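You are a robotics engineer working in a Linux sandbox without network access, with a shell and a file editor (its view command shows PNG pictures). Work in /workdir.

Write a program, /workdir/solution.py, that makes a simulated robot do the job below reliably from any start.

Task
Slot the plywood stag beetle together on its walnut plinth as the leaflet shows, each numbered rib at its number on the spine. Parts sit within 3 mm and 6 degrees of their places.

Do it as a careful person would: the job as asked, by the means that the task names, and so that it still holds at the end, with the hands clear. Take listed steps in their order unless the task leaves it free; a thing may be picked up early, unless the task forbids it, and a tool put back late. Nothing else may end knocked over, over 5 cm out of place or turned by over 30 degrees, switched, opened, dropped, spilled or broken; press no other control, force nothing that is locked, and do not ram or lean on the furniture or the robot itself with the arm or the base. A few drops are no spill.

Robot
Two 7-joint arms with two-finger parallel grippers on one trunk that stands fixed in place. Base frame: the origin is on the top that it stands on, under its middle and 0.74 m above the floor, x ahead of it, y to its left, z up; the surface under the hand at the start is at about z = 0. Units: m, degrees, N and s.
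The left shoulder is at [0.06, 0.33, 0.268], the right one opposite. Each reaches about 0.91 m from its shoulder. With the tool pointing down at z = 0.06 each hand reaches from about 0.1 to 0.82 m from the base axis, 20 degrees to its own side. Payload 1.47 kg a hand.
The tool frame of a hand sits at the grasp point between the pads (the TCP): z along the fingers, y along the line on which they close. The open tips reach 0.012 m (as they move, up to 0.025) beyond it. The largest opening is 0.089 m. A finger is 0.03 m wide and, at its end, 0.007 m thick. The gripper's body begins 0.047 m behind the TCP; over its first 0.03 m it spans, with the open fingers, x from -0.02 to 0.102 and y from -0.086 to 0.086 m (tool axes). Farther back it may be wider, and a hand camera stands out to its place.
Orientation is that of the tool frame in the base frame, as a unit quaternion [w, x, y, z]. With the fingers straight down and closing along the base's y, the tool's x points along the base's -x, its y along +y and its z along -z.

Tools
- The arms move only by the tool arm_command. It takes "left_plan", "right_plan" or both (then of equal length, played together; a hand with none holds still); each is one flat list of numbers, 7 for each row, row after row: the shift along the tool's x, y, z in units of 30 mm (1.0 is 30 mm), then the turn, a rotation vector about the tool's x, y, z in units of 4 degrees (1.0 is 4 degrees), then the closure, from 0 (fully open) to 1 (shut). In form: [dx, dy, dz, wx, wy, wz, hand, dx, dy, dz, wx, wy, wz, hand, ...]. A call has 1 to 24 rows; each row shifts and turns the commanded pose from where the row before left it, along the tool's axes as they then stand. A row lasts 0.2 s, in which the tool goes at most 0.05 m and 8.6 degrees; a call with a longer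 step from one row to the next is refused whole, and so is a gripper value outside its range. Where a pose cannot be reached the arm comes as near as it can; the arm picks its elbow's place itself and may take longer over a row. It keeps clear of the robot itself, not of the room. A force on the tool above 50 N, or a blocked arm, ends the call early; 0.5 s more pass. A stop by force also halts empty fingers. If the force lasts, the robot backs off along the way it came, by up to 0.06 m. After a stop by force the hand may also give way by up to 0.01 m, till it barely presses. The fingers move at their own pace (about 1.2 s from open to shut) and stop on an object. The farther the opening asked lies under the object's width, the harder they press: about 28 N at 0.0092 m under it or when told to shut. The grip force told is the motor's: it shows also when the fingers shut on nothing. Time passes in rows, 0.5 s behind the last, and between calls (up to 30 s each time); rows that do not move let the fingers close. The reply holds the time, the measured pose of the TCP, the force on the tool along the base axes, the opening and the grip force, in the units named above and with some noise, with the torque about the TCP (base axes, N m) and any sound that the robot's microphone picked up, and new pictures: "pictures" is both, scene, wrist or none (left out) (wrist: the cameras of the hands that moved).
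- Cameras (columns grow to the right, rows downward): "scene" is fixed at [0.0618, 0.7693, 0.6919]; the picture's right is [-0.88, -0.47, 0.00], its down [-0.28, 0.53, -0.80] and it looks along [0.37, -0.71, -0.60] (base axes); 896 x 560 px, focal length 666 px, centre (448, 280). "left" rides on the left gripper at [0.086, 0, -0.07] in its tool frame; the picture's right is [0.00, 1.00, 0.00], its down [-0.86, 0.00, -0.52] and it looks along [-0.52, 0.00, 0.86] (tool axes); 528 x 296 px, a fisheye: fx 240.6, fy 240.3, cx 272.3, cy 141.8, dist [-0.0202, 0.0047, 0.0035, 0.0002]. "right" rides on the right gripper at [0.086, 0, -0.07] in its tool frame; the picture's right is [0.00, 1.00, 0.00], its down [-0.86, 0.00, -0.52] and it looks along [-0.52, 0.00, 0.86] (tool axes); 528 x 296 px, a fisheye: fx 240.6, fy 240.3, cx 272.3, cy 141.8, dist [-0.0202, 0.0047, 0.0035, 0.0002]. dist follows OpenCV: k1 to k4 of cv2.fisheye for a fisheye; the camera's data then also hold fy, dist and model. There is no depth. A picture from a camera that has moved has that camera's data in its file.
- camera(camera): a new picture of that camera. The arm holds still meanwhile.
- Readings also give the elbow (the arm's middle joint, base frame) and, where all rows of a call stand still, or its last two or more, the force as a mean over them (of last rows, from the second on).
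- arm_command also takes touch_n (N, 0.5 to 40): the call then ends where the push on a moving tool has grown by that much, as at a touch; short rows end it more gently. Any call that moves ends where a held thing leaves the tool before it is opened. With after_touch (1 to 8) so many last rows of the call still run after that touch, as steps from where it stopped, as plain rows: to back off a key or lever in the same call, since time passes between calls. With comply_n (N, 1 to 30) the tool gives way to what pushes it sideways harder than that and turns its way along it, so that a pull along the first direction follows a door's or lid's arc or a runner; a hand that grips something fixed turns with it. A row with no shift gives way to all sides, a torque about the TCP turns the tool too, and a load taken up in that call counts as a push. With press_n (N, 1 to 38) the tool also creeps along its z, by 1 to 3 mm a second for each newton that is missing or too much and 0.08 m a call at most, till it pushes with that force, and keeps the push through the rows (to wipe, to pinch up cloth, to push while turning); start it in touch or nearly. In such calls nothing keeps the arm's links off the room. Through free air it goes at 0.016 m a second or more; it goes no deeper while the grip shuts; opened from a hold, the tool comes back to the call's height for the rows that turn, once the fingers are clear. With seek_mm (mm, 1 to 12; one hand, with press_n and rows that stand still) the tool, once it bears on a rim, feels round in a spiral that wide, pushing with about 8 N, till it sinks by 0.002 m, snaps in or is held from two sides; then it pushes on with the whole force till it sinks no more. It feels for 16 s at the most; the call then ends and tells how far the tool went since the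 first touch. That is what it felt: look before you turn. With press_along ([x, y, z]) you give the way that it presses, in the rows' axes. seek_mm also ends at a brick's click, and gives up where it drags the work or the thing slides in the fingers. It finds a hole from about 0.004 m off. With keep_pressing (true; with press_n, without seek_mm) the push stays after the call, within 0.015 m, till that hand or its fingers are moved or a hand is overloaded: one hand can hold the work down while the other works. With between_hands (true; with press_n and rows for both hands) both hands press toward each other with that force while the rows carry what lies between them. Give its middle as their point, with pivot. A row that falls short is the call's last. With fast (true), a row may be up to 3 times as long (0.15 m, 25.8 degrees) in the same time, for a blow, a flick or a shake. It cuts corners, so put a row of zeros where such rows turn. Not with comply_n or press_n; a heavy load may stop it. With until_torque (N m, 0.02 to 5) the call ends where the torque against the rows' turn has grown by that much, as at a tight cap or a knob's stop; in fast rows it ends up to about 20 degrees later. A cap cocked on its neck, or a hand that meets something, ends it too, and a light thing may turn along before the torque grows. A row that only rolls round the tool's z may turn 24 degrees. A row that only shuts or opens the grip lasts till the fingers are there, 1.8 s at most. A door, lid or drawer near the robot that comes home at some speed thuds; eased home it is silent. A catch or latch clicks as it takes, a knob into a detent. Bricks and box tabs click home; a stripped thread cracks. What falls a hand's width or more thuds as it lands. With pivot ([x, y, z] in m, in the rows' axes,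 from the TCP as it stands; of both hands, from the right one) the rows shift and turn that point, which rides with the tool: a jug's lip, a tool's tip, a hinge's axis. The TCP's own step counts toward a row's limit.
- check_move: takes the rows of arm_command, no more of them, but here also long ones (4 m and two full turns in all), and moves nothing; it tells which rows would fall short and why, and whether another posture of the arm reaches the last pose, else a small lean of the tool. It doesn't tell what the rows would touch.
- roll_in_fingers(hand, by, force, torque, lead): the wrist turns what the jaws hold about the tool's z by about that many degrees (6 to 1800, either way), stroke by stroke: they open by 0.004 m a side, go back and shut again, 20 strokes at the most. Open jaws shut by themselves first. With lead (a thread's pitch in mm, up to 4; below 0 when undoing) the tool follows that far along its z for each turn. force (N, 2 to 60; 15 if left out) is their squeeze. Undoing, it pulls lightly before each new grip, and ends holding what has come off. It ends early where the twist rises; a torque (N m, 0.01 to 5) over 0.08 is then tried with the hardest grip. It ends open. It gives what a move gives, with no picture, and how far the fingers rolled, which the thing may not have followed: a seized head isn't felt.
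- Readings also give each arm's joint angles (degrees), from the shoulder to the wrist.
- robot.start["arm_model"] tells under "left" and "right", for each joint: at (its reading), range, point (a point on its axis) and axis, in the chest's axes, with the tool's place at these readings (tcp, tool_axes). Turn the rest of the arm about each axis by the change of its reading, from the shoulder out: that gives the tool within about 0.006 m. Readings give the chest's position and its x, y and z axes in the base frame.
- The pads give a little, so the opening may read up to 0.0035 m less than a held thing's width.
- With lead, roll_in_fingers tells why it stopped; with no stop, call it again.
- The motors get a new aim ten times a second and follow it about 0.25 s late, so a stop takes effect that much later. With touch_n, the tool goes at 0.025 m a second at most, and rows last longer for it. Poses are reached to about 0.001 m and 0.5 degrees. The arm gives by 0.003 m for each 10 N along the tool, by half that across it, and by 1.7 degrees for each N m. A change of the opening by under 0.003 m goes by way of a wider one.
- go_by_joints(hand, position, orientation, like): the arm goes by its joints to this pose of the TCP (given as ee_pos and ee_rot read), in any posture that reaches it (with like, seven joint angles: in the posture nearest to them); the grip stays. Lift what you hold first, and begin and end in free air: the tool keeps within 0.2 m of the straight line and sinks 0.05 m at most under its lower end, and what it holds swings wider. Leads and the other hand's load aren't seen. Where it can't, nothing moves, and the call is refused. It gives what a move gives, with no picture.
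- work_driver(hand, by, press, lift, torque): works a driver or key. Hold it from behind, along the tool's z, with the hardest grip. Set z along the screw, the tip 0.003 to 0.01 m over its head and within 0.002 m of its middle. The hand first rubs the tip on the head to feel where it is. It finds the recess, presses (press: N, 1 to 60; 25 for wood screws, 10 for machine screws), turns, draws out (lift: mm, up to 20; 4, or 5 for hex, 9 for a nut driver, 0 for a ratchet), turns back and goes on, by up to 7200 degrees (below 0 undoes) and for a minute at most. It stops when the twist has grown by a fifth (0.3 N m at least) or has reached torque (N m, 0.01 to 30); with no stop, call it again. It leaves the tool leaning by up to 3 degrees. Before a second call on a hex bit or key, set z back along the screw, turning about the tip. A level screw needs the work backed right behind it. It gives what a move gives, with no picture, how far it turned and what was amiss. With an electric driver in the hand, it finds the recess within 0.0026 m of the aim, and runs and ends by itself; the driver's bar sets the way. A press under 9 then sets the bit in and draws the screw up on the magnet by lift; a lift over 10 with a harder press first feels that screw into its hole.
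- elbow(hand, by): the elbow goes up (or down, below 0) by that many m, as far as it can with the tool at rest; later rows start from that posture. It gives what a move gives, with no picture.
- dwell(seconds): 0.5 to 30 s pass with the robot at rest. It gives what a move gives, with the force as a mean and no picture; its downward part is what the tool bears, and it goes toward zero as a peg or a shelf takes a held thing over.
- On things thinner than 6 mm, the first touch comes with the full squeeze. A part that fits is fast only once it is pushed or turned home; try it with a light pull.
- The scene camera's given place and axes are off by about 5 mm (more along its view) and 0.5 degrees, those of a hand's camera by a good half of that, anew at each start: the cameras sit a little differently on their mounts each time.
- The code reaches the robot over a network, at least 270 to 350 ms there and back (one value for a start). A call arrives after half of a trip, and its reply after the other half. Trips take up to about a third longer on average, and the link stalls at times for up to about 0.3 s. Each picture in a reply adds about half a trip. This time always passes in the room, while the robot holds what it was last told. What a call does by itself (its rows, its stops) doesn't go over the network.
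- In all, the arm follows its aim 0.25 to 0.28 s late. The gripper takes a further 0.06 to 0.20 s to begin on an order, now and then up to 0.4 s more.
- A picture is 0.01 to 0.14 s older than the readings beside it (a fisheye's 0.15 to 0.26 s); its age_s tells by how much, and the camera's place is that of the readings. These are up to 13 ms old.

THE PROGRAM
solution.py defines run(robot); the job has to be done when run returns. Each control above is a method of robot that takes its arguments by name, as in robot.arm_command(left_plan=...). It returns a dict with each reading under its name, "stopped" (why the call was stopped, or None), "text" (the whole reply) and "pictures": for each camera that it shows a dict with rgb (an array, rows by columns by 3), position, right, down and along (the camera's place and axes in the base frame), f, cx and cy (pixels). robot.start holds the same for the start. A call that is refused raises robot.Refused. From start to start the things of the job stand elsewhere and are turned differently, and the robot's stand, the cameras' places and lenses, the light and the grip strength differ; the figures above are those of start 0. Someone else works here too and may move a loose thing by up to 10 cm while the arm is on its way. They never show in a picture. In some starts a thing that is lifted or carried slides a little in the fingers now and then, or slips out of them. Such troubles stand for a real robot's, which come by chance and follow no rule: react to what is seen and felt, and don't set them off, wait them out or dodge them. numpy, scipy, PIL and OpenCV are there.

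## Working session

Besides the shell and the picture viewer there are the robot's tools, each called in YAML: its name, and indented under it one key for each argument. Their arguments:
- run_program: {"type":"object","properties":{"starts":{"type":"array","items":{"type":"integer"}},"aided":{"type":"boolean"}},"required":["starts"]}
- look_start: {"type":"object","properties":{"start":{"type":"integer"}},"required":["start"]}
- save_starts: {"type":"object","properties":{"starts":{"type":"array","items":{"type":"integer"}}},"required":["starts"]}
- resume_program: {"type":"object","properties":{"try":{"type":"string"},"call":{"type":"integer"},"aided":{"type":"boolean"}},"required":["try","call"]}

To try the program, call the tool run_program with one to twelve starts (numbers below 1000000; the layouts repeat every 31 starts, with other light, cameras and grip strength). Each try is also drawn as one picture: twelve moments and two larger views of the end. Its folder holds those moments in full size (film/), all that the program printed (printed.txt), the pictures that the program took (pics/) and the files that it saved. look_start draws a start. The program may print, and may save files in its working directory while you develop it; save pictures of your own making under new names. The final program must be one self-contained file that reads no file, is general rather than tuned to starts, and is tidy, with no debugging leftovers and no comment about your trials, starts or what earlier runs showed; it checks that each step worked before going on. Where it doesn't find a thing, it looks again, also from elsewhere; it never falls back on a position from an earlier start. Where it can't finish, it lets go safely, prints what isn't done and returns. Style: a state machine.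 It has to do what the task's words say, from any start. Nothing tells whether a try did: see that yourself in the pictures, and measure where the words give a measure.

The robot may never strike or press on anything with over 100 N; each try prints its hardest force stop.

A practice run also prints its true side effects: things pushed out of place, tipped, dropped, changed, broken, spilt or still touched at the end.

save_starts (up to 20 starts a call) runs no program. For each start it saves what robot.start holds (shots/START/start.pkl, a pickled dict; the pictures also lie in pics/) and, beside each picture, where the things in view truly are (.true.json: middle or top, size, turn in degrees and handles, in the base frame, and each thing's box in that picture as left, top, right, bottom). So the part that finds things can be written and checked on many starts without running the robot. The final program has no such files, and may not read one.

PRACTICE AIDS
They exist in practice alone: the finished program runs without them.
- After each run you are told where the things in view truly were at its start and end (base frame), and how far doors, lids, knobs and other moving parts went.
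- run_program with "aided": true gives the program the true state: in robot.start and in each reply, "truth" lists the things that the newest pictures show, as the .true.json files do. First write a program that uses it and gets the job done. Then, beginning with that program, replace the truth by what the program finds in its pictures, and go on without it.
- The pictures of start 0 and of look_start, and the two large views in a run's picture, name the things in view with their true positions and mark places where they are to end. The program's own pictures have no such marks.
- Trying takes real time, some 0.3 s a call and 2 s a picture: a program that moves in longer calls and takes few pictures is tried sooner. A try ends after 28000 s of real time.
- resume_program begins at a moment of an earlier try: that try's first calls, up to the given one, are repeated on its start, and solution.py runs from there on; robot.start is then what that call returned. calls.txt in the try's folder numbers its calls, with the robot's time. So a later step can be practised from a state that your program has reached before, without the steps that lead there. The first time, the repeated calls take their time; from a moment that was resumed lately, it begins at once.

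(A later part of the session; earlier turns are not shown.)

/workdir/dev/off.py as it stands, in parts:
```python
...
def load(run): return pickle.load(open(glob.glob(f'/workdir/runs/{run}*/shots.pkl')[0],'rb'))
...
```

run_program:
  starts: [191,192,193,194,195,196,197,198,199,200,201,202]

```text
start 191: the program ran to its end; ended at 1286 s after 542 calls; force stops 0; side effects: none; picture: runs/035_start191/film.png
truly, at the start (base frame, m): walnut plinth middle [0.374, -0.088, 0.012], turned 172.0 degrees; wide leg arch middle [0.456, 0.126, 0.036], turned -96.0 degrees; medium leg arch middle [0.473, 0.251, 0.035], turned -96.0 degrees; narrow leg arch middle [0.416, 0.131, 0.035], turned -96.0 degrees; shell rib middle [0.304, 0.269, 0.022], turned -96.0 degrees; shell rib middle [0.296, 0.143, 0.026], turned -96.0 degrees; shell rib middle [0.371, 0.262, 0.03], turned -96.0 degrees; shell rib middle [0.439, 0.255, 0.032], turned -96.0 degrees; shell rib middle [0.376, 0.135, 0.033], turned -96.0 degrees; shell rib middle [0.405, 0.258, 0.032], turned -96.0 degrees; chest rib middle [0.336, 0.139, 0.028], turned -96.0 degrees; chest rib middle [0.337, 0.265, 0.026], turned -96.0 degrees; neck piece middle [0.211, -0.11, 0.012], turned -55.0 degrees; feeler piece middle [0.257, 0.147, 0.023], turned -96.0 degrees; spine piece middle [0.428, -0.452, 0.042], turned -83.0 degrees; wing rail middle [0.375, -0.394, 0.026], turned -83.0 degrees
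truly, at the end (base frame, m): walnut plinth middle [0.374, -0.088, 0.012], turned 172.0 degrees; wide leg arch middle [0.445, -0.098, 0.042], turned -98.0 degrees; medium leg arch middle [0.38, -0.089, 0.041], turned -98.0 degrees; narrow leg arch middle [0.309, -0.08, 0.041], turned -98.0 degrees; shell rib middle [0.478, -0.102, 0.088], turned -97.0 degrees; shell rib middle [0.456, -0.099, 0.092], turned -97.0 degrees; shell rib middle [0.434, -0.096, 0.095], turned -97.0 degrees; shell rib middle [0.413, -0.094, 0.097], turned -97.0 degrees; shell rib middle [0.391, -0.091, 0.098], turned 83.0 degrees; shell rib middle [0.369, -0.088, 0.097], turned -97.0 degrees; chest rib middle [0.343, -0.084, 0.094], turned 85.0 degrees; chest rib middle [0.321, -0.082, 0.092], turned -97.0 degrees; neck piece middle [0.297, -0.078, 0.08], turned -97.0 degrees; feeler piece middle [0.274, -0.075, 0.115], turned -97.0 degrees; spine piece middle [0.369, -0.088, 0.082], turned 173.0 degrees; wing rail middle [0.421, -0.115, 0.108], turned 172.0 degrees
The beetle is complete.

start 192: the program ran to its end; ended at 1108 s after 431 calls; force stops 0; side effects: none; picture: runs/035_start192/film.png
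truly, at the start (base frame, m): walnut plinth middle [0.204, -0.091, 0.012], turned 159.0 degrees; wide leg arch middle [0.467, 0.148, 0.036], turned -86.0 degrees; medium leg arch middle [0.463, 0.274, 0.035], turned -86.0 degrees; narrow leg arch middle [0.427, 0.145, 0.035], turned -86.0 degrees; shell rib middle [0.293, 0.263, 0.022], turned -86.0 degrees; shell rib middle [0.308, 0.137, 0.026], turned -86.0 degrees; shell rib middle [0.361, 0.267, 0.03], turned -86.0 degrees; shell rib middle [0.429, 0.272, 0.032], turned -86.0 degrees; shell rib middle [0.387, 0.143, 0.033], turned -86.0 degrees; shell rib middle [0.395, 0.27, 0.032], turned -86.0 degrees; chest rib middle [0.348, 0.14, 0.028], turned -86.0 degrees; chest rib middle [0.327, 0.265, 0.026], turned -86.0 degrees; neck piece middle [0.157, 0.089, 0.012], turned -139.0 degrees; feeler piece middle [0.268, 0.135, 0.023], turned -86.0 degrees; spine piece middle [0.424, -0.46, 0.042], turned -102.0 degrees; wing rail middle [0.393, -0.389, 0.026], turned -102.0 degrees
truly, at the end (base frame, m): walnut plinth middle [0.204, -0.091, 0.012], turned 159.0 degrees; wide leg arch middle [0.272, -0.117, 0.042], turned -111.0 degrees; medium leg arch middle [0.21, -0.093, 0.041], turned -111.0 degrees; narrow leg arch middle [0.144, -0.067, 0.041], turned -111.0 degrees; shell rib middle [0.302, -0.129, 0.088], turned -114.0 degrees; shell rib middle [0.282, -0.121, 0.092], turned 69.0 degrees; shell rib middle [0.261, -0.113, 0.095], turned 69.0 degrees; shell rib middle [0.241, -0.105, 0.097], turned -111.0 degrees; shell rib middle [0.22, -0.097, 0.098], turned 69.0 degrees; shell rib middle [0.2, -0.089, 0.097], turned 69.0 degrees; chest rib middle [0.175, -0.08, 0.094], turned -114.0 degrees;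 feeler piece middle [0.267, 0.135, 0.023], turned -86.0 degrees; spine piece middle [0.2, -0.089, 0.082], turned 159.0 degrees; wing rail middle [0.244, -0.128, 0.108], turned 159.0 degrees; wing rail middle [0.258, -0.09, 0.108], turned 159.0 degrees; title plate middle [0.349, -0.379, 0.022], turned -102.0 degrees
Trouble: the left arm finds no clear way
Trouble: the left arm finds no clear way
Trouble: the left arm finds no clear way
Trouble: the left arm finds no clear way
Trouble: the left arm finds no clear way
Trouble: the left arm finds no clear way
Trouble: the left arm finds no clear way
Trouble: the left arm finds no clear way
Trouble: the left arm finds no clear way
Trouble: the left arm finds no clear way
Not done: left eye, right eye, title plate, feeler

start 193: the program ran to its end; ended at 1994 s after 820 calls; force stops 0; side effects: none; picture: runs/035_start193/film.png
truly, at the start (base frame, m): walnut plinth middle [0.244, 0.264, 0.012], turned -90.0 degrees; wide leg arch middle [0.422, 0.537, 0.036], turned -90.0 degrees; medium leg arch middle [0.426, 0.663, 0.035], turned -90.0 degrees; narrow leg arch middle [0.382, 0.537, 0.035], turned -90.0 degrees; shell rib middle [0.256, 0.663, 0.022], turned -90.0 degrees; shell rib middle [0.262, 0.537, 0.026], turned -90.0 degrees; shell rib middle [0.324, 0.663, 0.03], turned -90.0 degrees; shell rib middle [0.392, 0.663, 0.032], turned -90.0 degrees; shell rib middle [0.342, 0.537, 0.033], turned -90.0 degrees; shell rib middle [0.358, 0.663, 0.032], turned -90.0 degrees; chest rib middle [0.302, 0.537, 0.028], turned -90.0 degrees; chest rib middle [0.29, 0.663, 0.026], turned -90.0 degrees; neck piece middle [0.148, 0.497, 0.012], turned 47.0 degrees; feeler piece middle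 [0.222, 0.537, 0.023], turned -90.0 degrees; spine piece middle [0.368, -0.113, 0.042], turned -91.0 degrees; wing rail middle [0.324, -0.049, 0.026], turned -91.0 degrees
truly, at the end (base frame, m): walnut plinth middle [0.244, 0.223, 0.012], turned -89.0 degrees; wide leg arch middle [0.243, 0.295, 0.042], turned -179.0 degrees; medium leg arch middle [0.244, 0.229, 0.041], turned -179.0 degrees; narrow leg arch middle [0.245, 0.158, 0.041], turned -179.0 degrees; shell rib middle [0.242, 0.328, 0.088], turned -179.0 degrees; shell rib middle [0.242, 0.306, 0.092], turned -179.0 degrees; shell rib middle [0.243, 0.284, 0.095], turned -179.0 degrees; shell rib middle [0.243, 0.262, 0.097], turned -179.0 degrees; shell rib middle [0.243, 0.24, 0.098], turned 1.0 degrees; shell rib middle [0.244, 0.218, 0.097], turned -179.0 degrees; chest rib middle [0.244, 0.192, 0.094], turned 4.0 degrees; chest rib middle [0.245, 0.17, 0.092], turned 2.0 degrees; neck piece middle [0.245, 0.146, 0.08], turned 1.0 degrees; feeler piece middle [0.245, 0.122, 0.115], turned -179.0 degrees; spine piece middle [0.244, 0.218, 0.082], turned -89.0 degrees; wing rail middle [0.263, 0.274, 0.108], turned -89.0 degrees
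Trouble: the title plate does not go in
Trouble: the rib 8 has left the fingers
Trouble: the right eye was not between the fingers
Trouble: the left arm finds no clear way
Trouble: the title plate does not go in
The beetle is complete.

start 194: the program ran to its end; ended at 1293 s after 524 calls; force stops 0; side effects: none; picture: runs/035_start194/film.png
truly, at the start (base frame, m): walnut plinth middle [0.246, 0.159, 0.012], turned -164.0 degrees; wide leg arch middle [0.461, 0.422, 0.036], turned -90.0 degrees; medium leg arch middle [0.465, 0.548, 0.035], turned -90.0 degrees; narrow leg arch middle [0.421, 0.422, 0.035], turned -90.0 degrees; shell rib middle [0.295, 0.548, 0.022], turned -90.0 degrees; shell rib middle [0.301, 0.422, 0.026], turned -90.0 degrees; shell rib middle [0.363, 0.548, 0.03], turned -90.0 degrees; shell rib middle [0.431, 0.548, 0.032], turned -90.0 degrees; shell rib middle [0.381, 0.422, 0.033], turned -90.0 degrees; shell rib middle [0.397, 0.548, 0.032], turned -90.0 degrees; chest rib middle [0.341, 0.422, 0.028], turned -90.0 degrees; chest rib middle [0.329, 0.548, 0.026], turned -90.0 degrees; neck piece middle [0.532, 0.439, 0.012], turned -11.0 degrees; feeler piece middle [0.261, 0.422, 0.023], turned -90.0 degrees; spine piece middle [0.473, -0.152, 0.042], turned -94.0 degrees; wing rail middle [0.433, -0.085, 0.026], turned -94.0 degrees
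truly, at the end (base frame, m): walnut plinth middle [0.246, 0.159, 0.012], turned -164.0 degrees; wide leg arch middle [0.315, 0.179, 0.042], turned -74.0 degrees; medium leg arch middle [0.252, 0.16, 0.041], turned 106.0 degrees; narrow leg arch middle [0.184, 0.14, 0.041], turned 106.0 degrees; shell rib middle [0.347, 0.188, 0.088], turned 106.0 degrees; shell rib middle [0.326, 0.182, 0.092], turned 106.0 degrees; shell rib middle [0.305, 0.176, 0.095], turned 106.0 degrees; shell rib middle [0.284, 0.17, 0.097], turned -74.0 degrees; shell rib middle [0.263, 0.164, 0.098], turned -74.0 degrees; shell rib middle [0.241, 0.157, 0.097], turned 106.0 degrees; chest rib middle [0.216, 0.15, 0.094], turned 109.0 degrees; chest rib middle [0.195, 0.144, 0.092], turned -73.0 degrees; feeler piece middle [0.149, 0.13, 0.115], turned 107.0 degrees; spine piece middle [0.242, 0.157, 0.082], turned -164.0 degrees; wing rail middle [0.3, 0.154, 0.108], turned -164.0 degrees; wing rail middle [0.288, 0.192, 0.108], turned -164.0 degrees
The beetle is complete.

start 195: the program ran to its end; ended at 1318 s after 546 calls; force stops 0; side effects: none; picture: runs/035_start195/film.png
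truly, at the start (base frame, m): walnut plinth middle [0.27, -0.086, 0.012], turned 156.0 degrees; wide leg arch middle [0.461, 0.122, 0.036], turned -90.0 degrees; medium leg arch middle [0.465, 0.248, 0.035], turned -90.0 degrees; narrow leg arch middle [0.421, 0.122, 0.035], turned -90.0 degrees; shell rib middle [0.295, 0.248, 0.022], turned -90.0 degrees; shell rib middle [0.301, 0.122, 0.026], turned -90.0 degrees; shell rib middle [0.363, 0.248, 0.03], turned -90.0 degrees; shell rib middle [0.431, 0.248, 0.032], turned -90.0 degrees; shell rib middle [0.381, 0.122, 0.033], turned -90.0 degrees; shell rib middle [0.397, 0.248, 0.032], turned -90.0 degrees; chest rib middle [0.341, 0.122, 0.028], turned -90.0 degrees; chest rib middle [0.329, 0.248, 0.026], turned -90.0 degrees; neck piece middle [0.185, 0.119, 0.012], turned -136.0 degrees; feeler piece middle [0.261, 0.122, 0.023], turned -90.0 degrees; spine piece middle [0.421, -0.453, 0.042], turned -86.0 degrees; wing rail middle [0.371, -0.393, 0.026], turned -86.0 degrees
truly, at the end (base frame, m): walnut plinth middle [0.27, -0.086, 0.012], turned 156.0 degrees; wide leg arch middle [0.336, -0.115, 0.042], turned 66.0 degrees; medium leg arch middle [0.275, -0.089, 0.041], turned -114.0 degrees; narrow leg arch middle [0.21, -0.06, 0.041], turned -114.0 degrees; shell rib middle [0.366, -0.128, 0.088], turned 66.0 degrees; shell rib middle [0.346, -0.119, 0.092], turned 66.0 degrees; shell rib middle [0.326, -0.111, 0.095], turned -114.0 degrees; shell rib middle [0.305, -0.102, 0.097], turned 66.0 degrees; shell rib middle [0.285, -0.093, 0.098], turned -114.0 degrees; shell rib middle [0.265, -0.084, 0.097], turned -113.0 degrees; chest rib middle [0.241, -0.074, 0.094], turned -111.0 degrees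; chest rib middle [0.221, -0.065, 0.092], turned 67.0 degrees; neck piece middle [0.199, -0.056, 0.08], turned -114.0 degrees; feeler piece middle [0.177, -0.046, 0.115], turned -113.0 degrees; spine piece middle [0.265, -0.084, 0.082], turned 157.0 degrees; wing rail middle [0.307, -0.124, 0.108], turned 156.0 degrees
Trouble: the wide leg arch does not go in
The beetle is complete.

start 196: the program ran to its end; ended at 1368 s after 560 calls; force stops 0; side effects: none; picture: runs/035_start196/film.png
truly, at the start (base frame, m): walnut plinth middle [0.204, 0.148, 0.012], turned -163.0 degrees; wide leg arch middle [0.477, 0.464, 0.036], turned -89.0 degrees; medium leg arch middle [0.48, 0.591, 0.035], turned -89.0 degrees; narrow leg arch middle [0.437, 0.464, 0.035], turned -89.0 degrees; shell rib middle [0.31, 0.589, 0.022], turned -89.0 degrees; shell rib middle [0.317, 0.463, 0.026], turned -89.0 degrees; shell rib middle [0.378, 0.589, 0.03], turned -89.0 degrees; shell rib middle [0.446, 0.59, 0.032], turned -89.0 degrees; shell rib middle [0.397, 0.464, 0.033], turned -89.0 degrees; shell rib middle [0.412, 0.59, 0.032], turned -89.0 degrees; chest rib middle [0.357, 0.463, 0.028], turned -89.0 degrees; chest rib middle [0.344, 0.589, 0.026], turned -89.0 degrees; neck piece middle [0.186, 0.418, 0.012], turned -60.0 degrees; feeler piece middle [0.277, 0.462, 0.023], turned -89.0 degrees; spine piece middle [0.463, -0.157, 0.042], turned -90.0 degrees; wing rail middle [0.418, -0.093, 0.026], turned -90.0 degrees
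truly, at the end (base frame, m): walnut plinth middle [0.204, 0.148, 0.012], turned -163.0 degrees; wide leg arch middle [0.273, 0.168, 0.042], turned -73.0 degrees; medium leg arch middle [0.21, 0.149, 0.041], turned -73.0 degrees; narrow leg arch middle [0.142, 0.129, 0.041], turned 107.0 degrees; shell rib middle [0.305, 0.178, 0.088], turned -73.0 degrees; shell rib middle [0.283, 0.171, 0.092], turned 108.0 degrees; shell rib middle [0.262, 0.165, 0.095], turned 108.0 degrees; shell rib middle [0.241, 0.159, 0.097], turned -72.0 degrees; shell rib middle [0.22, 0.152, 0.098], turned 108.0 degrees; shell rib middle [0.199, 0.146, 0.097], turned 107.0 degrees; chest rib middle [0.174, 0.139, 0.094], turned -70.0 degrees; chest rib middle [0.153, 0.132, 0.092], turned 109.0 degrees; feeler piece middle [0.107, 0.118, 0.115], turned 107.0 degrees; spine piece middle [0.2, 0.146, 0.082], turned -163.0 degrees; wing rail middle [0.258, 0.143, 0.108], turned -163.0 degrees; wing rail middle [0.245, 0.181, 0.108], turned 17.0 degrees
The beetle is complete.

start 197: the program ran to its end; ended at 1575 s after 635 calls; force stops 0; side effects: none; picture: runs/035_start197/film.png
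truly, at the start (base frame, m): walnut plinth middle [0.258, 0.239, 0.012], turned 12.0 degrees; wide leg arch middle [0.411, 0.53, 0.036], turned -90.0 degrees; medium leg arch middle [0.416, 0.656, 0.035], turned -90.0 degrees; narrow leg arch middle [0.371, 0.53, 0.035], turned -90.0 degrees; shell rib middle [0.246, 0.657, 0.022], turned -90.0 degrees; shell rib middle [0.251, 0.531, 0.026], turned -90.0 degrees; shell rib middle [0.314, 0.657, 0.03], turned -90.0 degrees; shell rib middle [0.382, 0.656, 0.032], turned -90.0 degrees; shell rib middle [0.331, 0.531, 0.033], turned -90.0 degrees; shell rib middle [0.348, 0.657, 0.032], turned -90.0 degrees; chest rib middle [0.291, 0.531, 0.028], turned -90.0 degrees; chest rib middle [0.28, 0.657, 0.026], turned -90.0 degrees; neck piece middle [0.068, 0.505, 0.012], turned -163.0 degrees; feeler piece middle [0.211, 0.531, 0.023], turned -90.0 degrees; spine piece middle [0.382, -0.112, 0.042], turned -91.0 degrees; wing rail middle [0.338, -0.048, 0.026], turned -91.0 degrees
truly, at the end (base frame, m): walnut plinth middle [0.258, 0.239, 0.012], turned 12.0 degrees; wide leg arch middle [0.187, 0.224, 0.042], turned 102.0 degrees; medium leg arch middle [0.252, 0.237, 0.041], turned 102.0 degrees; narrow leg arch middle [0.322, 0.251, 0.041], turned -78.0 degrees; shell rib middle [0.155, 0.217, 0.088], turned -80.0 degrees; shell rib middle [0.177, 0.222, 0.092], turned 101.0 degrees; shell rib middle [0.198, 0.226, 0.095], turned 102.0 degrees; shell rib middle [0.22, 0.231, 0.097], turned 102.0 degrees; shell rib middle [0.241, 0.235, 0.099], turned -79.0 degrees; shell rib middle [0.263, 0.239, 0.097], turned -78.0 degrees; chest rib middle [0.288, 0.245, 0.094], turned 99.0 degrees; chest rib middle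 [0.31, 0.249, 0.092], turned 102.0 degrees; neck piece middle [0.333, 0.254, 0.08], turned 102.0 degrees; feeler piece middle [0.211, 0.532, 0.023], turned -90.0 degrees; spine piece middle [0.262, 0.239, 0.082], turned 12.0 degrees; wing rail middle [0.205, 0.248, 0.108], turned 12.0 degrees
Trouble: the right wing rail has left the fingers
Trouble: the left arm was stopped: stopped (left hand): the held thing left the tool; the commanded pose is now the measured one
Trouble: the right wing rail was not between the fingers
Trouble: the right wing rail was not gripped
Trouble: the right wing rail was not gripped
Trouble: the right wing rail was not gripped
Trouble: the right wing rail was not gripped
Trouble: the right wing rail was not gripped
Trouble: the right wing rail was not gripped
Trouble: the right wing rail was not gripped
Not done: right wing rail, head, left eye, right eye, title plate, feeler

start 198: the program ran to its end; ended at 1324 s after 558 calls; force stops 0; side effects: none; picture: runs/035_start198/film.png
truly, at the start (base frame, m): walnut plinth middle [0.298, 0.214, 0.012], turned 17.0 degrees; wide leg arch middle [0.465, 0.484, 0.036], turned -95.0 degrees; medium leg arch middle [0.479, 0.609, 0.035], turned -95.0 degrees; narrow leg arch middle [0.425, 0.487, 0.035], turned -95.0 degrees; shell rib middle [0.31, 0.623, 0.022], turned -95.0 degrees; shell rib middle [0.306, 0.497, 0.026], turned -95.0 degrees; shell rib middle [0.378, 0.617, 0.03], turned -95.0 degrees; shell rib middle [0.445, 0.612, 0.032], turned -95.0 degrees; shell rib middle [0.386, 0.49, 0.033], turned -95.0 degrees; shell rib middle [0.412, 0.615, 0.032], turned -95.0 degrees; chest rib middle [0.346, 0.493, 0.028], turned -95.0 degrees; chest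 rib middle [0.344, 0.62, 0.026], turned -95.0 degrees; neck piece middle [0.304, 0.369, 0.012], turned 16.0 degrees; feeler piece middle [0.266, 0.5, 0.023], turned -95.0 degrees; spine piece middle [0.474, -0.134, 0.042], turned -92.0 degrees; wing rail middle [0.431, -0.069, 0.026], turned -92.0 degrees
truly, at the end (base frame, m): walnut plinth middle [0.298, 0.214, 0.012], turned 17.0 degrees; wide leg arch middle [0.23, 0.193, 0.042], turned 107.0 degrees; medium leg arch middle [0.293, 0.212, 0.041], turned 107.0 degrees; narrow leg arch middle [0.361, 0.233, 0.041], turned 107.0 degrees; shell rib middle [0.198, 0.184, 0.088], turned -76.0 degrees; shell rib middle [0.219, 0.19, 0.092], turned 108.0 degrees; shell rib middle [0.24, 0.196, 0.095], turned 108.0 degrees; shell rib middle [0.261, 0.203, 0.097], turned -72.0 degrees; shell rib middle [0.282, 0.209, 0.098], turned -72.0 degrees; shell rib middle [0.303, 0.216, 0.097], turned 107.0 degrees; chest rib middle [0.328, 0.223, 0.094], turned -70.0 degrees; chest rib middle [0.349, 0.23, 0.092], turned -73.0 degrees; neck piece middle [0.372, 0.237, 0.08], turned 107.0 degrees; feeler piece middle [0.395, 0.244, 0.115], turned -73.0 degrees; spine piece middle [0.303, 0.216, 0.082], turned 17.0 degrees; wing rail middle [0.244, 0.219, 0.108], turned 17.0 degrees
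The beetle is complete.

start 199: the program ran to its end; ended at 1257 s after 507 calls; force stops 0; side effects: none; picture: runs/035_start199/film.png
truly, at the start (base frame, m): walnut plinth middle [0.339, -0.101, 0.012], turned -155.0 degrees; wide leg arch middle [0.466, 0.176, 0.036], turned -90.0 degrees; medium leg arch middle [0.47, 0.302, 0.035], turned -90.0 degrees; narrow leg arch middle [0.426, 0.176, 0.035], turned -90.0 degrees; shell rib middle [0.3, 0.302, 0.022], turned -90.0 degrees; shell rib middle [0.306, 0.176, 0.026], turned -90.0 degrees; shell rib middle [0.368, 0.302, 0.03], turned -90.0 degrees; shell rib middle [0.436, 0.302, 0.032], turned -90.0 degrees; shell rib middle [0.386, 0.176, 0.033], turned -90.0 degrees; shell rib middle [0.402, 0.302, 0.032], turned -90.0 degrees; chest rib middle [0.346, 0.176, 0.028], turned -90.0 degrees; chest rib middle [0.334, 0.302, 0.026], turned -90.0 degrees; neck piece middle [0.191, 0.199, 0.012], turned -160.0 degrees; feeler piece middle [0.266, 0.176, 0.023], turned -90.0 degrees; spine piece middle [0.463, -0.456, 0.042], turned -90.0 degrees; wing rail middle [0.418, -0.393, 0.026], turned -90.0 degrees
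truly, at the end (base frame, m): walnut plinth middle [0.339, -0.101, 0.012], turned -155.0 degrees; wide leg arch middle [0.404, -0.071, 0.042], turned 115.0 degrees; medium leg arch middle [0.345, -0.098, 0.041], turned 115.0 degrees; narrow leg arch middle [0.28, -0.128, 0.041], turned 115.0 degrees; shell rib middle [0.434, -0.057, 0.088], turned 115.0 degrees; shell rib middle [0.415, -0.066, 0.092], turned 115.0 degrees; shell rib middle [0.395, -0.075, 0.095], turned 115.0 degrees; shell rib middle [0.375, -0.084, 0.097], turned -65.0 degrees; shell rib middle [0.355, -0.093, 0.098], turned -65.0 degrees; shell rib middle [0.335, -0.103, 0.097], turned -65.0 degrees; chest rib middle [0.311, -0.114, 0.094], turned 112.0 degrees; chest rib middle [0.291, -0.123, 0.092], turned 114.0 degrees; feeler piece middle [0.248, -0.143, 0.115], turned 114.0 degrees; spine piece middle [0.335, -0.103, 0.082], turned -155.0 degrees; wing rail middle [0.393, -0.098, 0.108], turned -155.0 degrees; wing rail middle [0.376, -0.061, 0.108], turned -155.0 degrees
The beetle is complete.

start 200: the program ran to its end; ended at 1301 s after 527 calls; force stops 0; side effects: none; picture: runs/035_start200/film.png
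truly, at the start (base frame, m): walnut plinth middle [0.317, 0.219, 0.012], turned -93.0 degrees; wide leg arch middle [0.477, 0.474, 0.036], turned -86.0 degrees; medium leg arch middle [0.472, 0.6, 0.035], turned -86.0 degrees; narrow leg arch middle [0.437, 0.472, 0.035], turned -86.0 degrees; shell rib middle [0.303, 0.588, 0.022], turned -86.0 degrees; shell rib middle [0.318, 0.463, 0.026], turned -86.0 degrees; shell rib middle [0.371, 0.593, 0.03], turned -86.0 degrees; shell rib middle [0.438, 0.598, 0.032], turned -86.0 degrees; shell rib middle [0.398, 0.469, 0.033], turned -86.0 degrees; shell rib middle [0.405, 0.596, 0.032], turned -86.0 degrees; chest rib middle [0.358, 0.466, 0.028], turned -86.0 degrees; chest rib middle [0.337, 0.591, 0.026], turned -86.0 degrees; neck piece middle [0.146, 0.217, 0.012], turned 95.0 degrees; feeler piece middle [0.278, 0.46, 0.023], turned -86.0 degrees; spine piece middle [0.447, -0.151, 0.042], turned -91.0 degrees; wing rail middle [0.403, -0.087, 0.026], turned -91.0 degrees
truly, at the end (base frame, m): walnut plinth middle [0.317, 0.219, 0.012], turned -93.0 degrees; wide leg arch middle [0.321, 0.29, 0.042], turned 177.0 degrees; medium leg arch middle [0.317, 0.225, 0.041], turned 177.0 degrees; narrow leg arch middle [0.314, 0.154, 0.041], turned -3.0 degrees; shell rib middle [0.323, 0.323, 0.088], turned 179.0 degrees; shell rib middle [0.321, 0.301, 0.092], turned 177.0 degrees; shell rib middle [0.32, 0.279, 0.095], turned -3.0 degrees; shell rib middle [0.319, 0.257, 0.097], turned 177.0 degrees; shell rib middle [0.318, 0.235, 0.098], turned -3.0 degrees; shell rib middle [0.317, 0.213, 0.097], turned 177.0 degrees; chest rib middle [0.316, 0.187, 0.094], turned 0.0 degrees; chest rib middle [0.314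, 0.166, 0.092], turned 174.0 degrees; neck piece middle [0.313, 0.142, 0.08], turned -3.0 degrees; feeler piece middle [0.312, 0.118, 0.115], turned 177.0 degrees; spine piece middle [0.317, 0.214, 0.082], turned -93.0 degrees; wing rail middle [0.34, 0.267, 0.108], turned -93.0 degrees
The beetle is complete.

start 201: the program ran to its end; ended at 1780 s after 758 calls; force stops 0; side effects: none; picture: runs/035_start201/film.png
truly, at the start (base frame, m): walnut plinth middle [0.33, 0.203, 0.012], turned -76.0 degrees; wide leg arch middle [0.461, 0.472, 0.036], turned -90.0 degrees; medium leg arch middle [0.465, 0.598, 0.035], turned -90.0 degrees; narrow leg arch middle [0.421, 0.472, 0.035], turned -90.0 degrees; shell rib middle [0.295, 0.598, 0.022], turned -90.0 degrees; shell rib middle [0.301, 0.472, 0.026], turned -90.0 degrees; shell rib middle [0.363, 0.598, 0.03], turned -90.0 degrees; shell rib middle [0.431, 0.598, 0.032], turned -90.0 degrees; shell rib middle [0.381, 0.472, 0.033], turned -90.0 degrees; shell rib middle [0.397, 0.598, 0.032], turned -90.0 degrees; chest rib middle [0.341, 0.472, 0.028], turned -90.0 degrees; chest rib middle [0.329, 0.598, 0.026], turned -90.0 degrees; neck piece middle [0.532, 0.51, 0.012], turned -105.0 degrees; feeler piece middle [0.261, 0.472, 0.023], turned -90.0 degrees; spine piece middle [0.463, -0.106, 0.042], turned -90.0 degrees; wing rail middle [0.418, -0.043, 0.026], turned -90.0 degrees
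truly, at the end (base frame, m): walnut plinth middle [0.33, 0.203, 0.012], turned -76.0 degrees; wide leg arch middle [0.313, 0.273, 0.042], turned 14.0 degrees; medium leg arch middle [0.328, 0.209, 0.041], turned 14.0 degrees; narrow leg arch middle [0.345, 0.14, 0.041], turned -166.0 degrees; shell rib middle [0.305, 0.304, 0.088], turned -166.0 degrees; shell rib middle [0.31, 0.283, 0.092], turned -164.0 degrees; shell rib middle [0.315, 0.262, 0.095], turned -163.0 degrees; shell rib middle [0.32, 0.24, 0.097], turned -166.0 degrees; shell rib middle [0.399, 0.327, 0.016], turned 139.0 degrees; shell rib middle [0.397, 0.598, 0.032], turned -90.0 degrees; chest rib middle [0.341, 0.472, 0.028], turned -90.0 degrees; chest rib middle [0.329, 0.598, 0.026], turned -90.0 degrees; neck piece middle [0.532, 0.51, 0.012], turned -105.0 degrees; feeler piece middle [0.261, 0.472, 0.023], turned -90.0 degrees; spine piece middle [0.331, 0.198, 0.082], turned -76.0 degrees; wing rail middle [0.418, -0.043, 0.026], turned -90.0 degrees
Trouble: the rib 5 has left the fingers
Trouble: the rib 5 is out of reach
Trouble: the rib 5 is out of reach
Trouble: the rib 5 is out of reach
Trouble: the rib 5 is out of reach
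Trouble: the rib 5 is out of reach
Trouble: the rib 5 is out of reach
Trouble: the rib 5 is out of reach
Trouble: the rib 5 is out of reach
Trouble: the rib 5 is out of reach
Not done: rib 5, rib 6, rib 7, rib 8, neck, left wing rail, right wing rail, head, left eye, right eye, title plate, feeler

start 202: the program ran to its end; ended at 1391 s after 571 calls; force stops 0; side effects: none; picture: runs/035_start202/film.png
truly, at the start (base frame, m): walnut plinth middle [0.197, 0.175, 0.012], turned 89.0 degrees; wide leg arch middle [0.461, 0.422, 0.036], turned -90.0 degrees; medium leg arch middle [0.465, 0.548, 0.035], turned -90.0 degrees; narrow leg arch middle [0.421, 0.422, 0.035], turned -90.0 degrees; shell rib middle [0.295, 0.548, 0.022], turned -90.0 degrees; shell rib middle [0.301, 0.422, 0.026], turned -90.0 degrees; shell rib middle [0.363, 0.548, 0.03], turned -90.0 degrees; shell rib middle [0.431, 0.548, 0.032], turned -90.0 degrees; shell rib middle [0.381, 0.422, 0.033], turned -90.0 degrees; shell rib middle [0.397, 0.548, 0.032], turned -90.0 degrees; chest rib middle [0.341, 0.422, 0.028], turned -90.0 degrees; chest rib middle [0.329, 0.548, 0.026], turned -90.0 degrees; neck piece middle [0.57, 0.432, 0.012], turned 96.0 degrees; feeler piece middle [0.261, 0.422, 0.023], turned -90.0 degrees; spine piece middle [0.463, -0.156, 0.042], turned -90.0 degrees; wing rail middle [0.418, -0.093, 0.026], turned -90.0 degrees
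truly, at the end (base frame, m): walnut plinth middle [0.197, 0.175, 0.012], turned 89.0 degrees; wide leg arch middle [0.196, 0.103, 0.042], turned 179.0 degrees; medium leg arch middle [0.197, 0.169, 0.041], turned 179.0 degrees; narrow leg arch middle [0.198, 0.24, 0.041], turned -1.0 degrees; shell rib middle [0.195, 0.07, 0.088], turned 177.0 degrees; shell rib middle [0.196, 0.092, 0.092], turned 176.0 degrees; shell rib middle [0.196, 0.114, 0.095], turned 176.0 degrees; shell rib middle [0.196, 0.136, 0.097], turned -4.0 degrees; shell rib middle [0.197, 0.158, 0.098], turned -4.0 degrees; shell rib middle [0.197, 0.18, 0.097], turned 179.0 degrees; chest rib middle [0.198, 0.206, 0.094], turned -4.0 degrees; chest rib middle [0.198, 0.228, 0.092], turned 179.0 degrees; neck piece middle [0.04, 0.254, 0.012], turned 177.0 degrees; feeler piece middle [0.261, 0.422, 0.023], turned -90.0 degrees; spine piece middle [0.197, 0.18, 0.082], turned 89.0 degrees; wing rail middle [0.418, -0.093, 0.026], turned -90.0 degrees
Trouble: the neck is not where it was
Trouble: the left arm finds no clear way
Trouble: the left arm finds no clear way
Trouble: the left arm finds no clear way
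Trouble: the left arm finds no clear way
Trouble: the left arm finds no clear way
Trouble: the left arm finds no clear way
Trouble: the left arm finds no clear way
Trouble: the left arm finds no clear way
Trouble: the left arm finds no clear way
Not done: neck, left wing rail, right wing rail, head, left eye, right eye, title plate, feeler
```

```bash
cd /workdir; for s in 192 202; do echo "#### $s"; n=$(grep -n "== recover" runs/035_start$s/log.txt | tail -9 | head -1 | cut -d: -f1); sed -n "$((n-14)),$((n+14))p" runs/035_start$s/log.txt | cut -c1-250; done
```

```text
#### 192
== choose head
== approach left eye
   #418 t=1045 l r1  at [178.5  85.5 244.3] err [ 0.4 -0.1  0.1] F [ 0.1 -0.   0. ] gap 26.7 
   #419 t=1048 r go  at [ 257.1 -528.5  330. ] err [-0.9 -0.5  0. ] F [ 0.1  0.3 -0.2] gap 61.6 [-44. -39.  -1. 134.  -0.  85.   0.]
   #420 t=1052 l go  at [ 434.6 -279.9   87.2] err [-0.1 -0.3  0.3] F [ 1.1 -0.1 -0.3] gap 26.7 [ 58.  66.   2.  38.  -2.  76. -52.]
   #421 t=1053 l r1 {'pictures': 'wrist'} at [ 434.9 -279.4   86.9] err [ 0.2  0.2 -0. ] F [0.1 0.1 0.2] gap 26.7 
     fit v105 0.95 | left eye [ 0.2  0.  -0.3  0.   0.   0. ] | left eye 36/36
== grip left eye
   #422 t=1057 l r13 {'touch_n': 4} at [ 435.2 -279.3   27.6] err [0.3 0.1 0.7] F [-0.3  0.4 -0.8] gap 26.7 
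   #423 t=1059 l r1  at [ 435.1 -278.9   27.2] err [0.2 0.5 0.3] F [-0.   0.1  0.3] gap 12.6 
   #424 t=1061 l r8  at [ 433.7 -279.7   87.4] err [-1.2 -0.3  0.5] F [-0.2 -0.3 -0.3] gap 12.6 
== carry left eye
== recover left eye
== carry left eye
== recover left eye
== carry left eye
== recover left eye
== carry left eye
== recover left eye
== carry left eye
== recover left eye
== carry left eye
== recover left eye
== carry left eye
== recover left eye
== carry left eye
== recover left eye
== carry left eye
== recover left eye
#### 202
   #553 t=1303 r go  at [ 258.5 -527.6  329.9] err [ 0.5  0.4 -0.1] F [-0.3 -0.8 -0.1] gap 12.6 [-44. -39.  -1. 134.  -1.  85.   1.]
   #554 t=1306 l go  at [179.4 199.1 186.8] err [-0.4  0.2  0.2] F [-0.2 -0.8  0.9] gap 16.0 [ 60. -57.  -0. 165.  -9.  80. -48.]
   #555 t=1307 l r1 {'pictures': 'wrist'} at [179.8 199.1 187.2] err [-0.   0.2  0.6] F [ 0.  -0.1 -0.3] gap 16.0 
   #556 t=1310 l go  at [234.1 295.5 186.4] err [-0.1  0.2 -0.2] F [-0.6 -0.4 -0.4] gap 16.0 [ -2. -57.   1. 165.  10.  80.  47.]
   #557 t=1311 l r1 {'pictures': 'wrist'} at [233.9 295.3 186.3] err [-0.3 -0.  -0.3] F [ 0.1 -0.2  0.1] gap 16.0 
   #558 t=1324 l go  at [  0.3 216.8 170.3] err [ 0.3 -0.3 -0.3] F [ 1.1 -0.1  0.1] gap 16.0 [123. -67.   2. 170.  -2.  88. -18.]
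   #559 t=1325 l r1 {'pictures': 'wrist'} at [  0.2 216.8 170.3] err [ 0.2 -0.3 -0.3] F [-0.2 -0.1  0.2] gap 16.0 
   #560 t=1327 l go  at [ 70.9 202.5 170.2] err [ 0.2 -0.1 -0.4] F [-0.3 -0.7 -0.6] gap 16.0 [ 76. -67.   2. 170.   5.  88.  14.]
   #561 t=1328 l r1 {'pictures': 'wrist'} at [ 70.9 202.3 170.3] err [ 0.2 -0.3 -0.3] F [-0.  -0.  -0.1] gap 16.0 
     settle v123 neck 3 0.94 213 [ 39.5 254.3  23.6] [  6. 177.   0.]
     settle v123 neck 3 0.91 199 [ 40.2 254.1  24. ] [  4. 180.   0.]
== choose neck
== approach neck
   #562 t=1356 l r1  at [ 70.9 202.4 170.3] err [ 0.2 -0.2 -0.3] F [-0.   0.1  0.1] gap 20.3 
== recover neck
== choose neck
== approach neck
== recover neck
== choose neck
== approach neck
== recover neck
== choose neck
== approach neck
== recover neck
== choose neck
== approach neck
== recover neck
== choose neck
== approach neck
```

```bash
cd /workdir; cat src/f_reach.py; python - <<'E'
import pickle
for s in (197,201):
    V=pickle.load(open(f'runs/035_start{s}/views.pkl','rb')); last=None
    for i,v in enumerate(V):
        if v['tag']!=last and ('right wing' in v['tag'] or 'rib 5' in v['tag'] and s==201): print(s,i,v['tag'],end='; ')
        last=v['tag']
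    print(len(V))
E
```

```text
# ---------------------------------------------------------------- reach and clearance

UPPER_ARM, FOREARM, WRIST = np.array([52.5, 0, 293]), np.array([-77.5, 0, 342.5]), np.array([-76, 0, 246.8])
JOINT_RANGE = np.array([(-175, 175), (-116, 118), (-175, 175), (-3, 179), (-175, 175), (-95, 178), (-175, 175)])
FARTHEST = 690   # nothing of the robot goes farther ahead than this
# balls (x, y, z, radius) that cover the camera mast, the arm's links, and the hand without its fingers
MAST_BALLS = [(0, 0, z, 64) for z in (0, 40, 80)] + [(22 - 0.22 * z, 0, z, 42) for z in range(120, 760, 30)]
LINK_BALLS = ([(0, 0, 0, 100), (0, 0, 90, 95), (10, 0, 190, 70), (52, 0, 293, 95)],
              [(-60, 0, 70, 85), (-77, 0, 160, 55), (-77, 0, 250, 65), (-77, 0, 342, 70)], [(-76, 0, 20, 55)])
HAND_BALLS = [(0, 0, -165, 45), (-8, 0, -105, 58), (0, 0, -65, 45), (92, 0, -82, 22), (60, 0, -125, 15)]
BEYOND_SHOULDER, BEYOND_ELBOW = np.s_[:, 2:], np.s_[:, 5:]   # of an arm's balls


def spin(angles, i, j):
    """Rotation matrices that turn axis i toward axis j."""
    angles = np.radians(angles)
    matrix = np.zeros(np.shape(angles) + (3, 3))
    matrix[..., 3 - i - j, 3 - i - j] = 1
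    matrix[..., i, i] = matrix[..., j, j] = np.cos(angles)
    matrix[..., j, i], matrix[..., i, j] = np.sin(angles), -np.sin(angles)
    return matrix


def about_z(angles):
    return spin(angles, 0, 1)


def about_y(angles):
    return spin(angles, 2, 0)


def within_range(postures):
    return postures[((postures > JOINT_RANGE[:, 0] + 4) & (postures < JOINT_RANGE[:, 1] - 4)).all(1)]


def wrist_bend(postures):
    """By how much the wrist's joints in these postures differ from where the arm loses a freedom."""
    return np.c_[postures[:, 4] - np.copysign(90, postures[:, 4]), postures[:, 5] + 8]


def outward(pose):
    """The level direction in which a pose lies from the nearest of the robot's posts."""
    return unit(min((pose[:2, 3] - post for post in (*FEET, (0, 0))), key=np.linalg.norm))


def box_distance(points, low, high):
    """Signed distance of points from a box."""
    outside = np.moveaxis(np.maximum(low - points, points - high), -1, 0).copy()
    return np.linalg.norm(np.maximum(outside, 0), axis=0) + np.minimum(outside.max(0), 0)


def distance_to(things, points, floor=0):
    """Distance of points from the boxes around the things, and from a floor this far under the table's top."""
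    distances = [box_distance(apply(inverse(thing.pose @ prism.frame), points), prism.low, prism.high)
                 for thing in things for prism in thing.prisms]
    return np.min([points[..., 2] + floor, *distances], axis=0)


def ball_gap(a, b):
    """The least distance between two sets of balls."""
    a, b = a.reshape(-1, 1, 4), b.reshape(1, -1, 4)
    return (np.linalg.norm(a[..., :3] - b[..., :3], axis=-1) - a[..., 3] - b[..., 3]).min()


@lru_cache(None)
def hand_points(gap):
    """Points on the edges and faces of the hand's boxes."""
    return np.vstack([list(itertools.product(*np.linspace(low, high, 4).T)) for low, high in hand_boxes(gap)])


def hand_distance(tool, gap, points):
    """How near a hand is to the nearest of these points, up to 10 mm."""
    boxes = hand_boxes(round(gap))
    return box_distance(apply(inverse(tool), points)[:, None], boxes[:, 0], boxes[:, 1]).min(initial=10)


def way_out(tool):
    """The direction nearest to straight up in which open fingers slide off what lies between them."""
    return unit((0, 0, 1) - tool[2, 1] * tool[:3, 1])


def way_back(tool):
    """The direction in which a hand draws back along its fingers, as it must from under an overhang."""
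    return -tool[:3, 2]


def hand_clearance(tool, gap, things, way=way_out):
    """How near the hand comes to the things on its way to and from a pose."""
    hand = apply(tool, hand_points(round(gap)))
    low, high = hand.min(0), hand.max(0)
    things = [thing for thing in things if box_distance(thing.centre, low, high) < thing.radius + 10]
    clearance = distance_to([thing for thing in things if not isinstance(thing, Part)], hand).min()
    if clearance < 0:
        return clearance
    points = np.vstack([np.empty((0, 3)), *(apply(thing.pose, thing.points) for thing in things)])
    points = points[((points > low - 10) & (points < high + 10)).all(1)]
    points = np.vstack([points - rise * way(tool) for rise in (0, 10, 25, 45)])
    return min(clearance, hand_distance(tool, gap, points[points[:, 2] > low[2] - 10]))


class Linkage:
    """The kinematics of one arm; side is 1 for the left and -1 for the right."""

    def __init__(self, side):
        self.shoulder = np.array([60, 330 * side, 268])
        self.signs = np.array([-side, 1, -side, 1, -side, 1, -side])
        own, other = FEET[::side]   # the robot keeps a hand much farther from the other arm than from its own
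        self.fixtures = np.array([*MAST_BALLS, (*own, 268, 72), (*other, 268, 135),
                                  *((*foot, z, radius) for foot, radius in ((own, 58), (other, 112))
                                    for z in range(0, 300, 40))])

    def frames(self, joints):
        """Origins and axes of the upper arm, the forearm, the wrist and the tool in these postures."""
        q = np.atleast_2d(joints) * self.signs
        upper = about_z(q[:, 0]) @ about_y(q[:, 1]) @ about_z(q[:, 2])
        fore = upper @ about_y(q[:, 3])
        last = fore @ about_z(q[:, 4]) @ about_y(q[:, 5])
        elbow = self.shoulder + upper @ UPPER_ARM
        wrist = elbow + fore @ FOREARM
        return [(np.broadcast_to(self.shoulder, elbow.shape), upper), (elbow, fore), (wrist, last),
                (wrist + last @ WRIST, last @ about_z(q[:, 6] + 180))]

    def tool(self, joints):
        origins, axes = self.frames(joints)[-1]
        return np.vstack([np.c_[axes[0], origins[0]], (0, 0, 0, 1)])

    def balls(self, joints, hand):
        """Balls that cover the arm in these postures, those of the hand (given in the tool frame) last."""
        links = [np.array(balls, float) for balls in (*LINK_BALLS, hand)]
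        centres = np.hstack([origin[:, None] + balls[:, :3] @ axes.transpose(0, 2, 1)
                             for (origin, axes), balls in zip(self.frames(joints), links)])
        return np.dstack([centres, np.broadcast_to(np.vstack(links)[:, 3], centres.shape[:2])])

    def solutions(self, tool):
        """All postures that reach a pose well within the joints' ranges, for each degree of the last joint."""
        q7 = np.arange(-170.0, 171)
        last = tool[:3, :3] @ about_z(-q7 - 180)
        back = np.einsum("nji,nj->ni", last, self.shoulder - tool[:3, 3] + last @ WRIST)
        a, b = np.linalg.norm(UPPER_ARM), np.linalg.norm(FOREARM)
        found = []
        with np.errstate(invalid="ignore"):
            q4 = np.degrees(np.arccos(((back ** 2).sum(1) - a * a - b * b) / (2 * a * b))
                            + math.atan2(*UPPER_ARM[::2]) - math.atan2(*FOREARM[::2]))
            seen = -(about_y(-q4) @ UPPER_ARM + FOREARM)
            for branch in (1, -1):
                q6 = np.degrees(branch * np.arccos(seen[:, 2] / np.hypot(back[:, 0], back[:, 2]))
                                - np.arctan2(back[:, 0], back[:, 2]))
                turned = np.einsum("nij,nj->ni", about_y(q6), back)
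                q5 = np.degrees(np.arctan2(0, seen[:, 0]) - np.arctan2(turned[:, 1], turned[:, 0]))
                upper = last @ about_y(-q6) @ about_z(-q5) @ about_y(-q4)
                for s in (1, -1):
                    first = np.degrees([np.arctan2(s * upper[:, 1, 2], s * upper[:, 0, 2]), s * np.arccos(upper[:, 2, 2]),
                                        np.arctan2(s * upper[:, 2, 1], -s * upper[:, 2, 0])])
                    found.append(np.c_[first.T, q4, wrap(q5), wrap(q6), q7] * self.signs)
            return within_range(np.vstack(found))

    def nearby(self, tool, joints):
        """The posture, if there is one, to which the least changes of the joints lead on the way to a pose."""
        for _ in range(4):
            origins, axes = self.frames(joints + 0.001 * np.eye(8, 7, -1))[-1]
            errors = np.c_[tool[:3, 3] - origins, 200 * (tool[:3, :3] - axes).reshape(8, 9)]
            joints = joints + 0.001 * np.linalg.lstsq((errors[0] - errors[1:]).T, errors[0], rcond=1e-3)[0]
        return within_range(joints[None][[np.abs(errors[0]).max() < 1]])

    def track(self, start, end, joints):
        """The postures along a straight move without a turn (None if the arm cannot follow it smoothly)."""
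        way, postures = (end - start)[:3, 3], [joints]
        for share in np.linspace(0, 1, 1 + math.ceil(np.linalg.norm(way) / 30))[1:]:
            pose = shift(*share * way) @ start
            found = self.nearby(pose, postures[-1])
            found = found if len(found) else self.solutions(pose)
            steps = np.linalg.norm(found - postures[-1], axis=1)
            if steps.min(initial=360) > 30:
                return None
            postures.append(found[steps.argmin()])
        return np.array(postures)

    def ranked(self, tool):
        """A few unlike postures with how awkward they are, the most natural (elbow up, joints mid-range) first."""
        found = self.solutions(tool)
        found = found[(np.abs(found[:, [0, 2]]) < (140, 50)).all(1)]
        found = found[np.linalg.norm(wrist_bend(found), axis=1) > 28]
        slack = np.minimum(found - JOINT_RANGE[:, 0], JOINT_RANGE[:, 1] - found)
        cost = (found[:, 2] / 15) ** 2 + (found[:, 4] / 110) ** 4 + (np.clip(16 - slack, 0, None) ** 2).sum(1) / 60
        for _ in range(5):
            if len(found):
                best = found[cost.argmin()]
                yield best, cost.min()
                unlike = np.abs(found - best).max(1) > 12
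                found, cost = found[unlike], cost[unlike]


197 100 approach right wing rail; 197 101 survey right wing rail; 197 117 approach right wing rail; 197 118 survey right wing rail; 197 137 approach right wing rail; 197 138 hand_over right wing rail; 152
201 73 approach rib 5; 201 74 survey rib 5; 227
```

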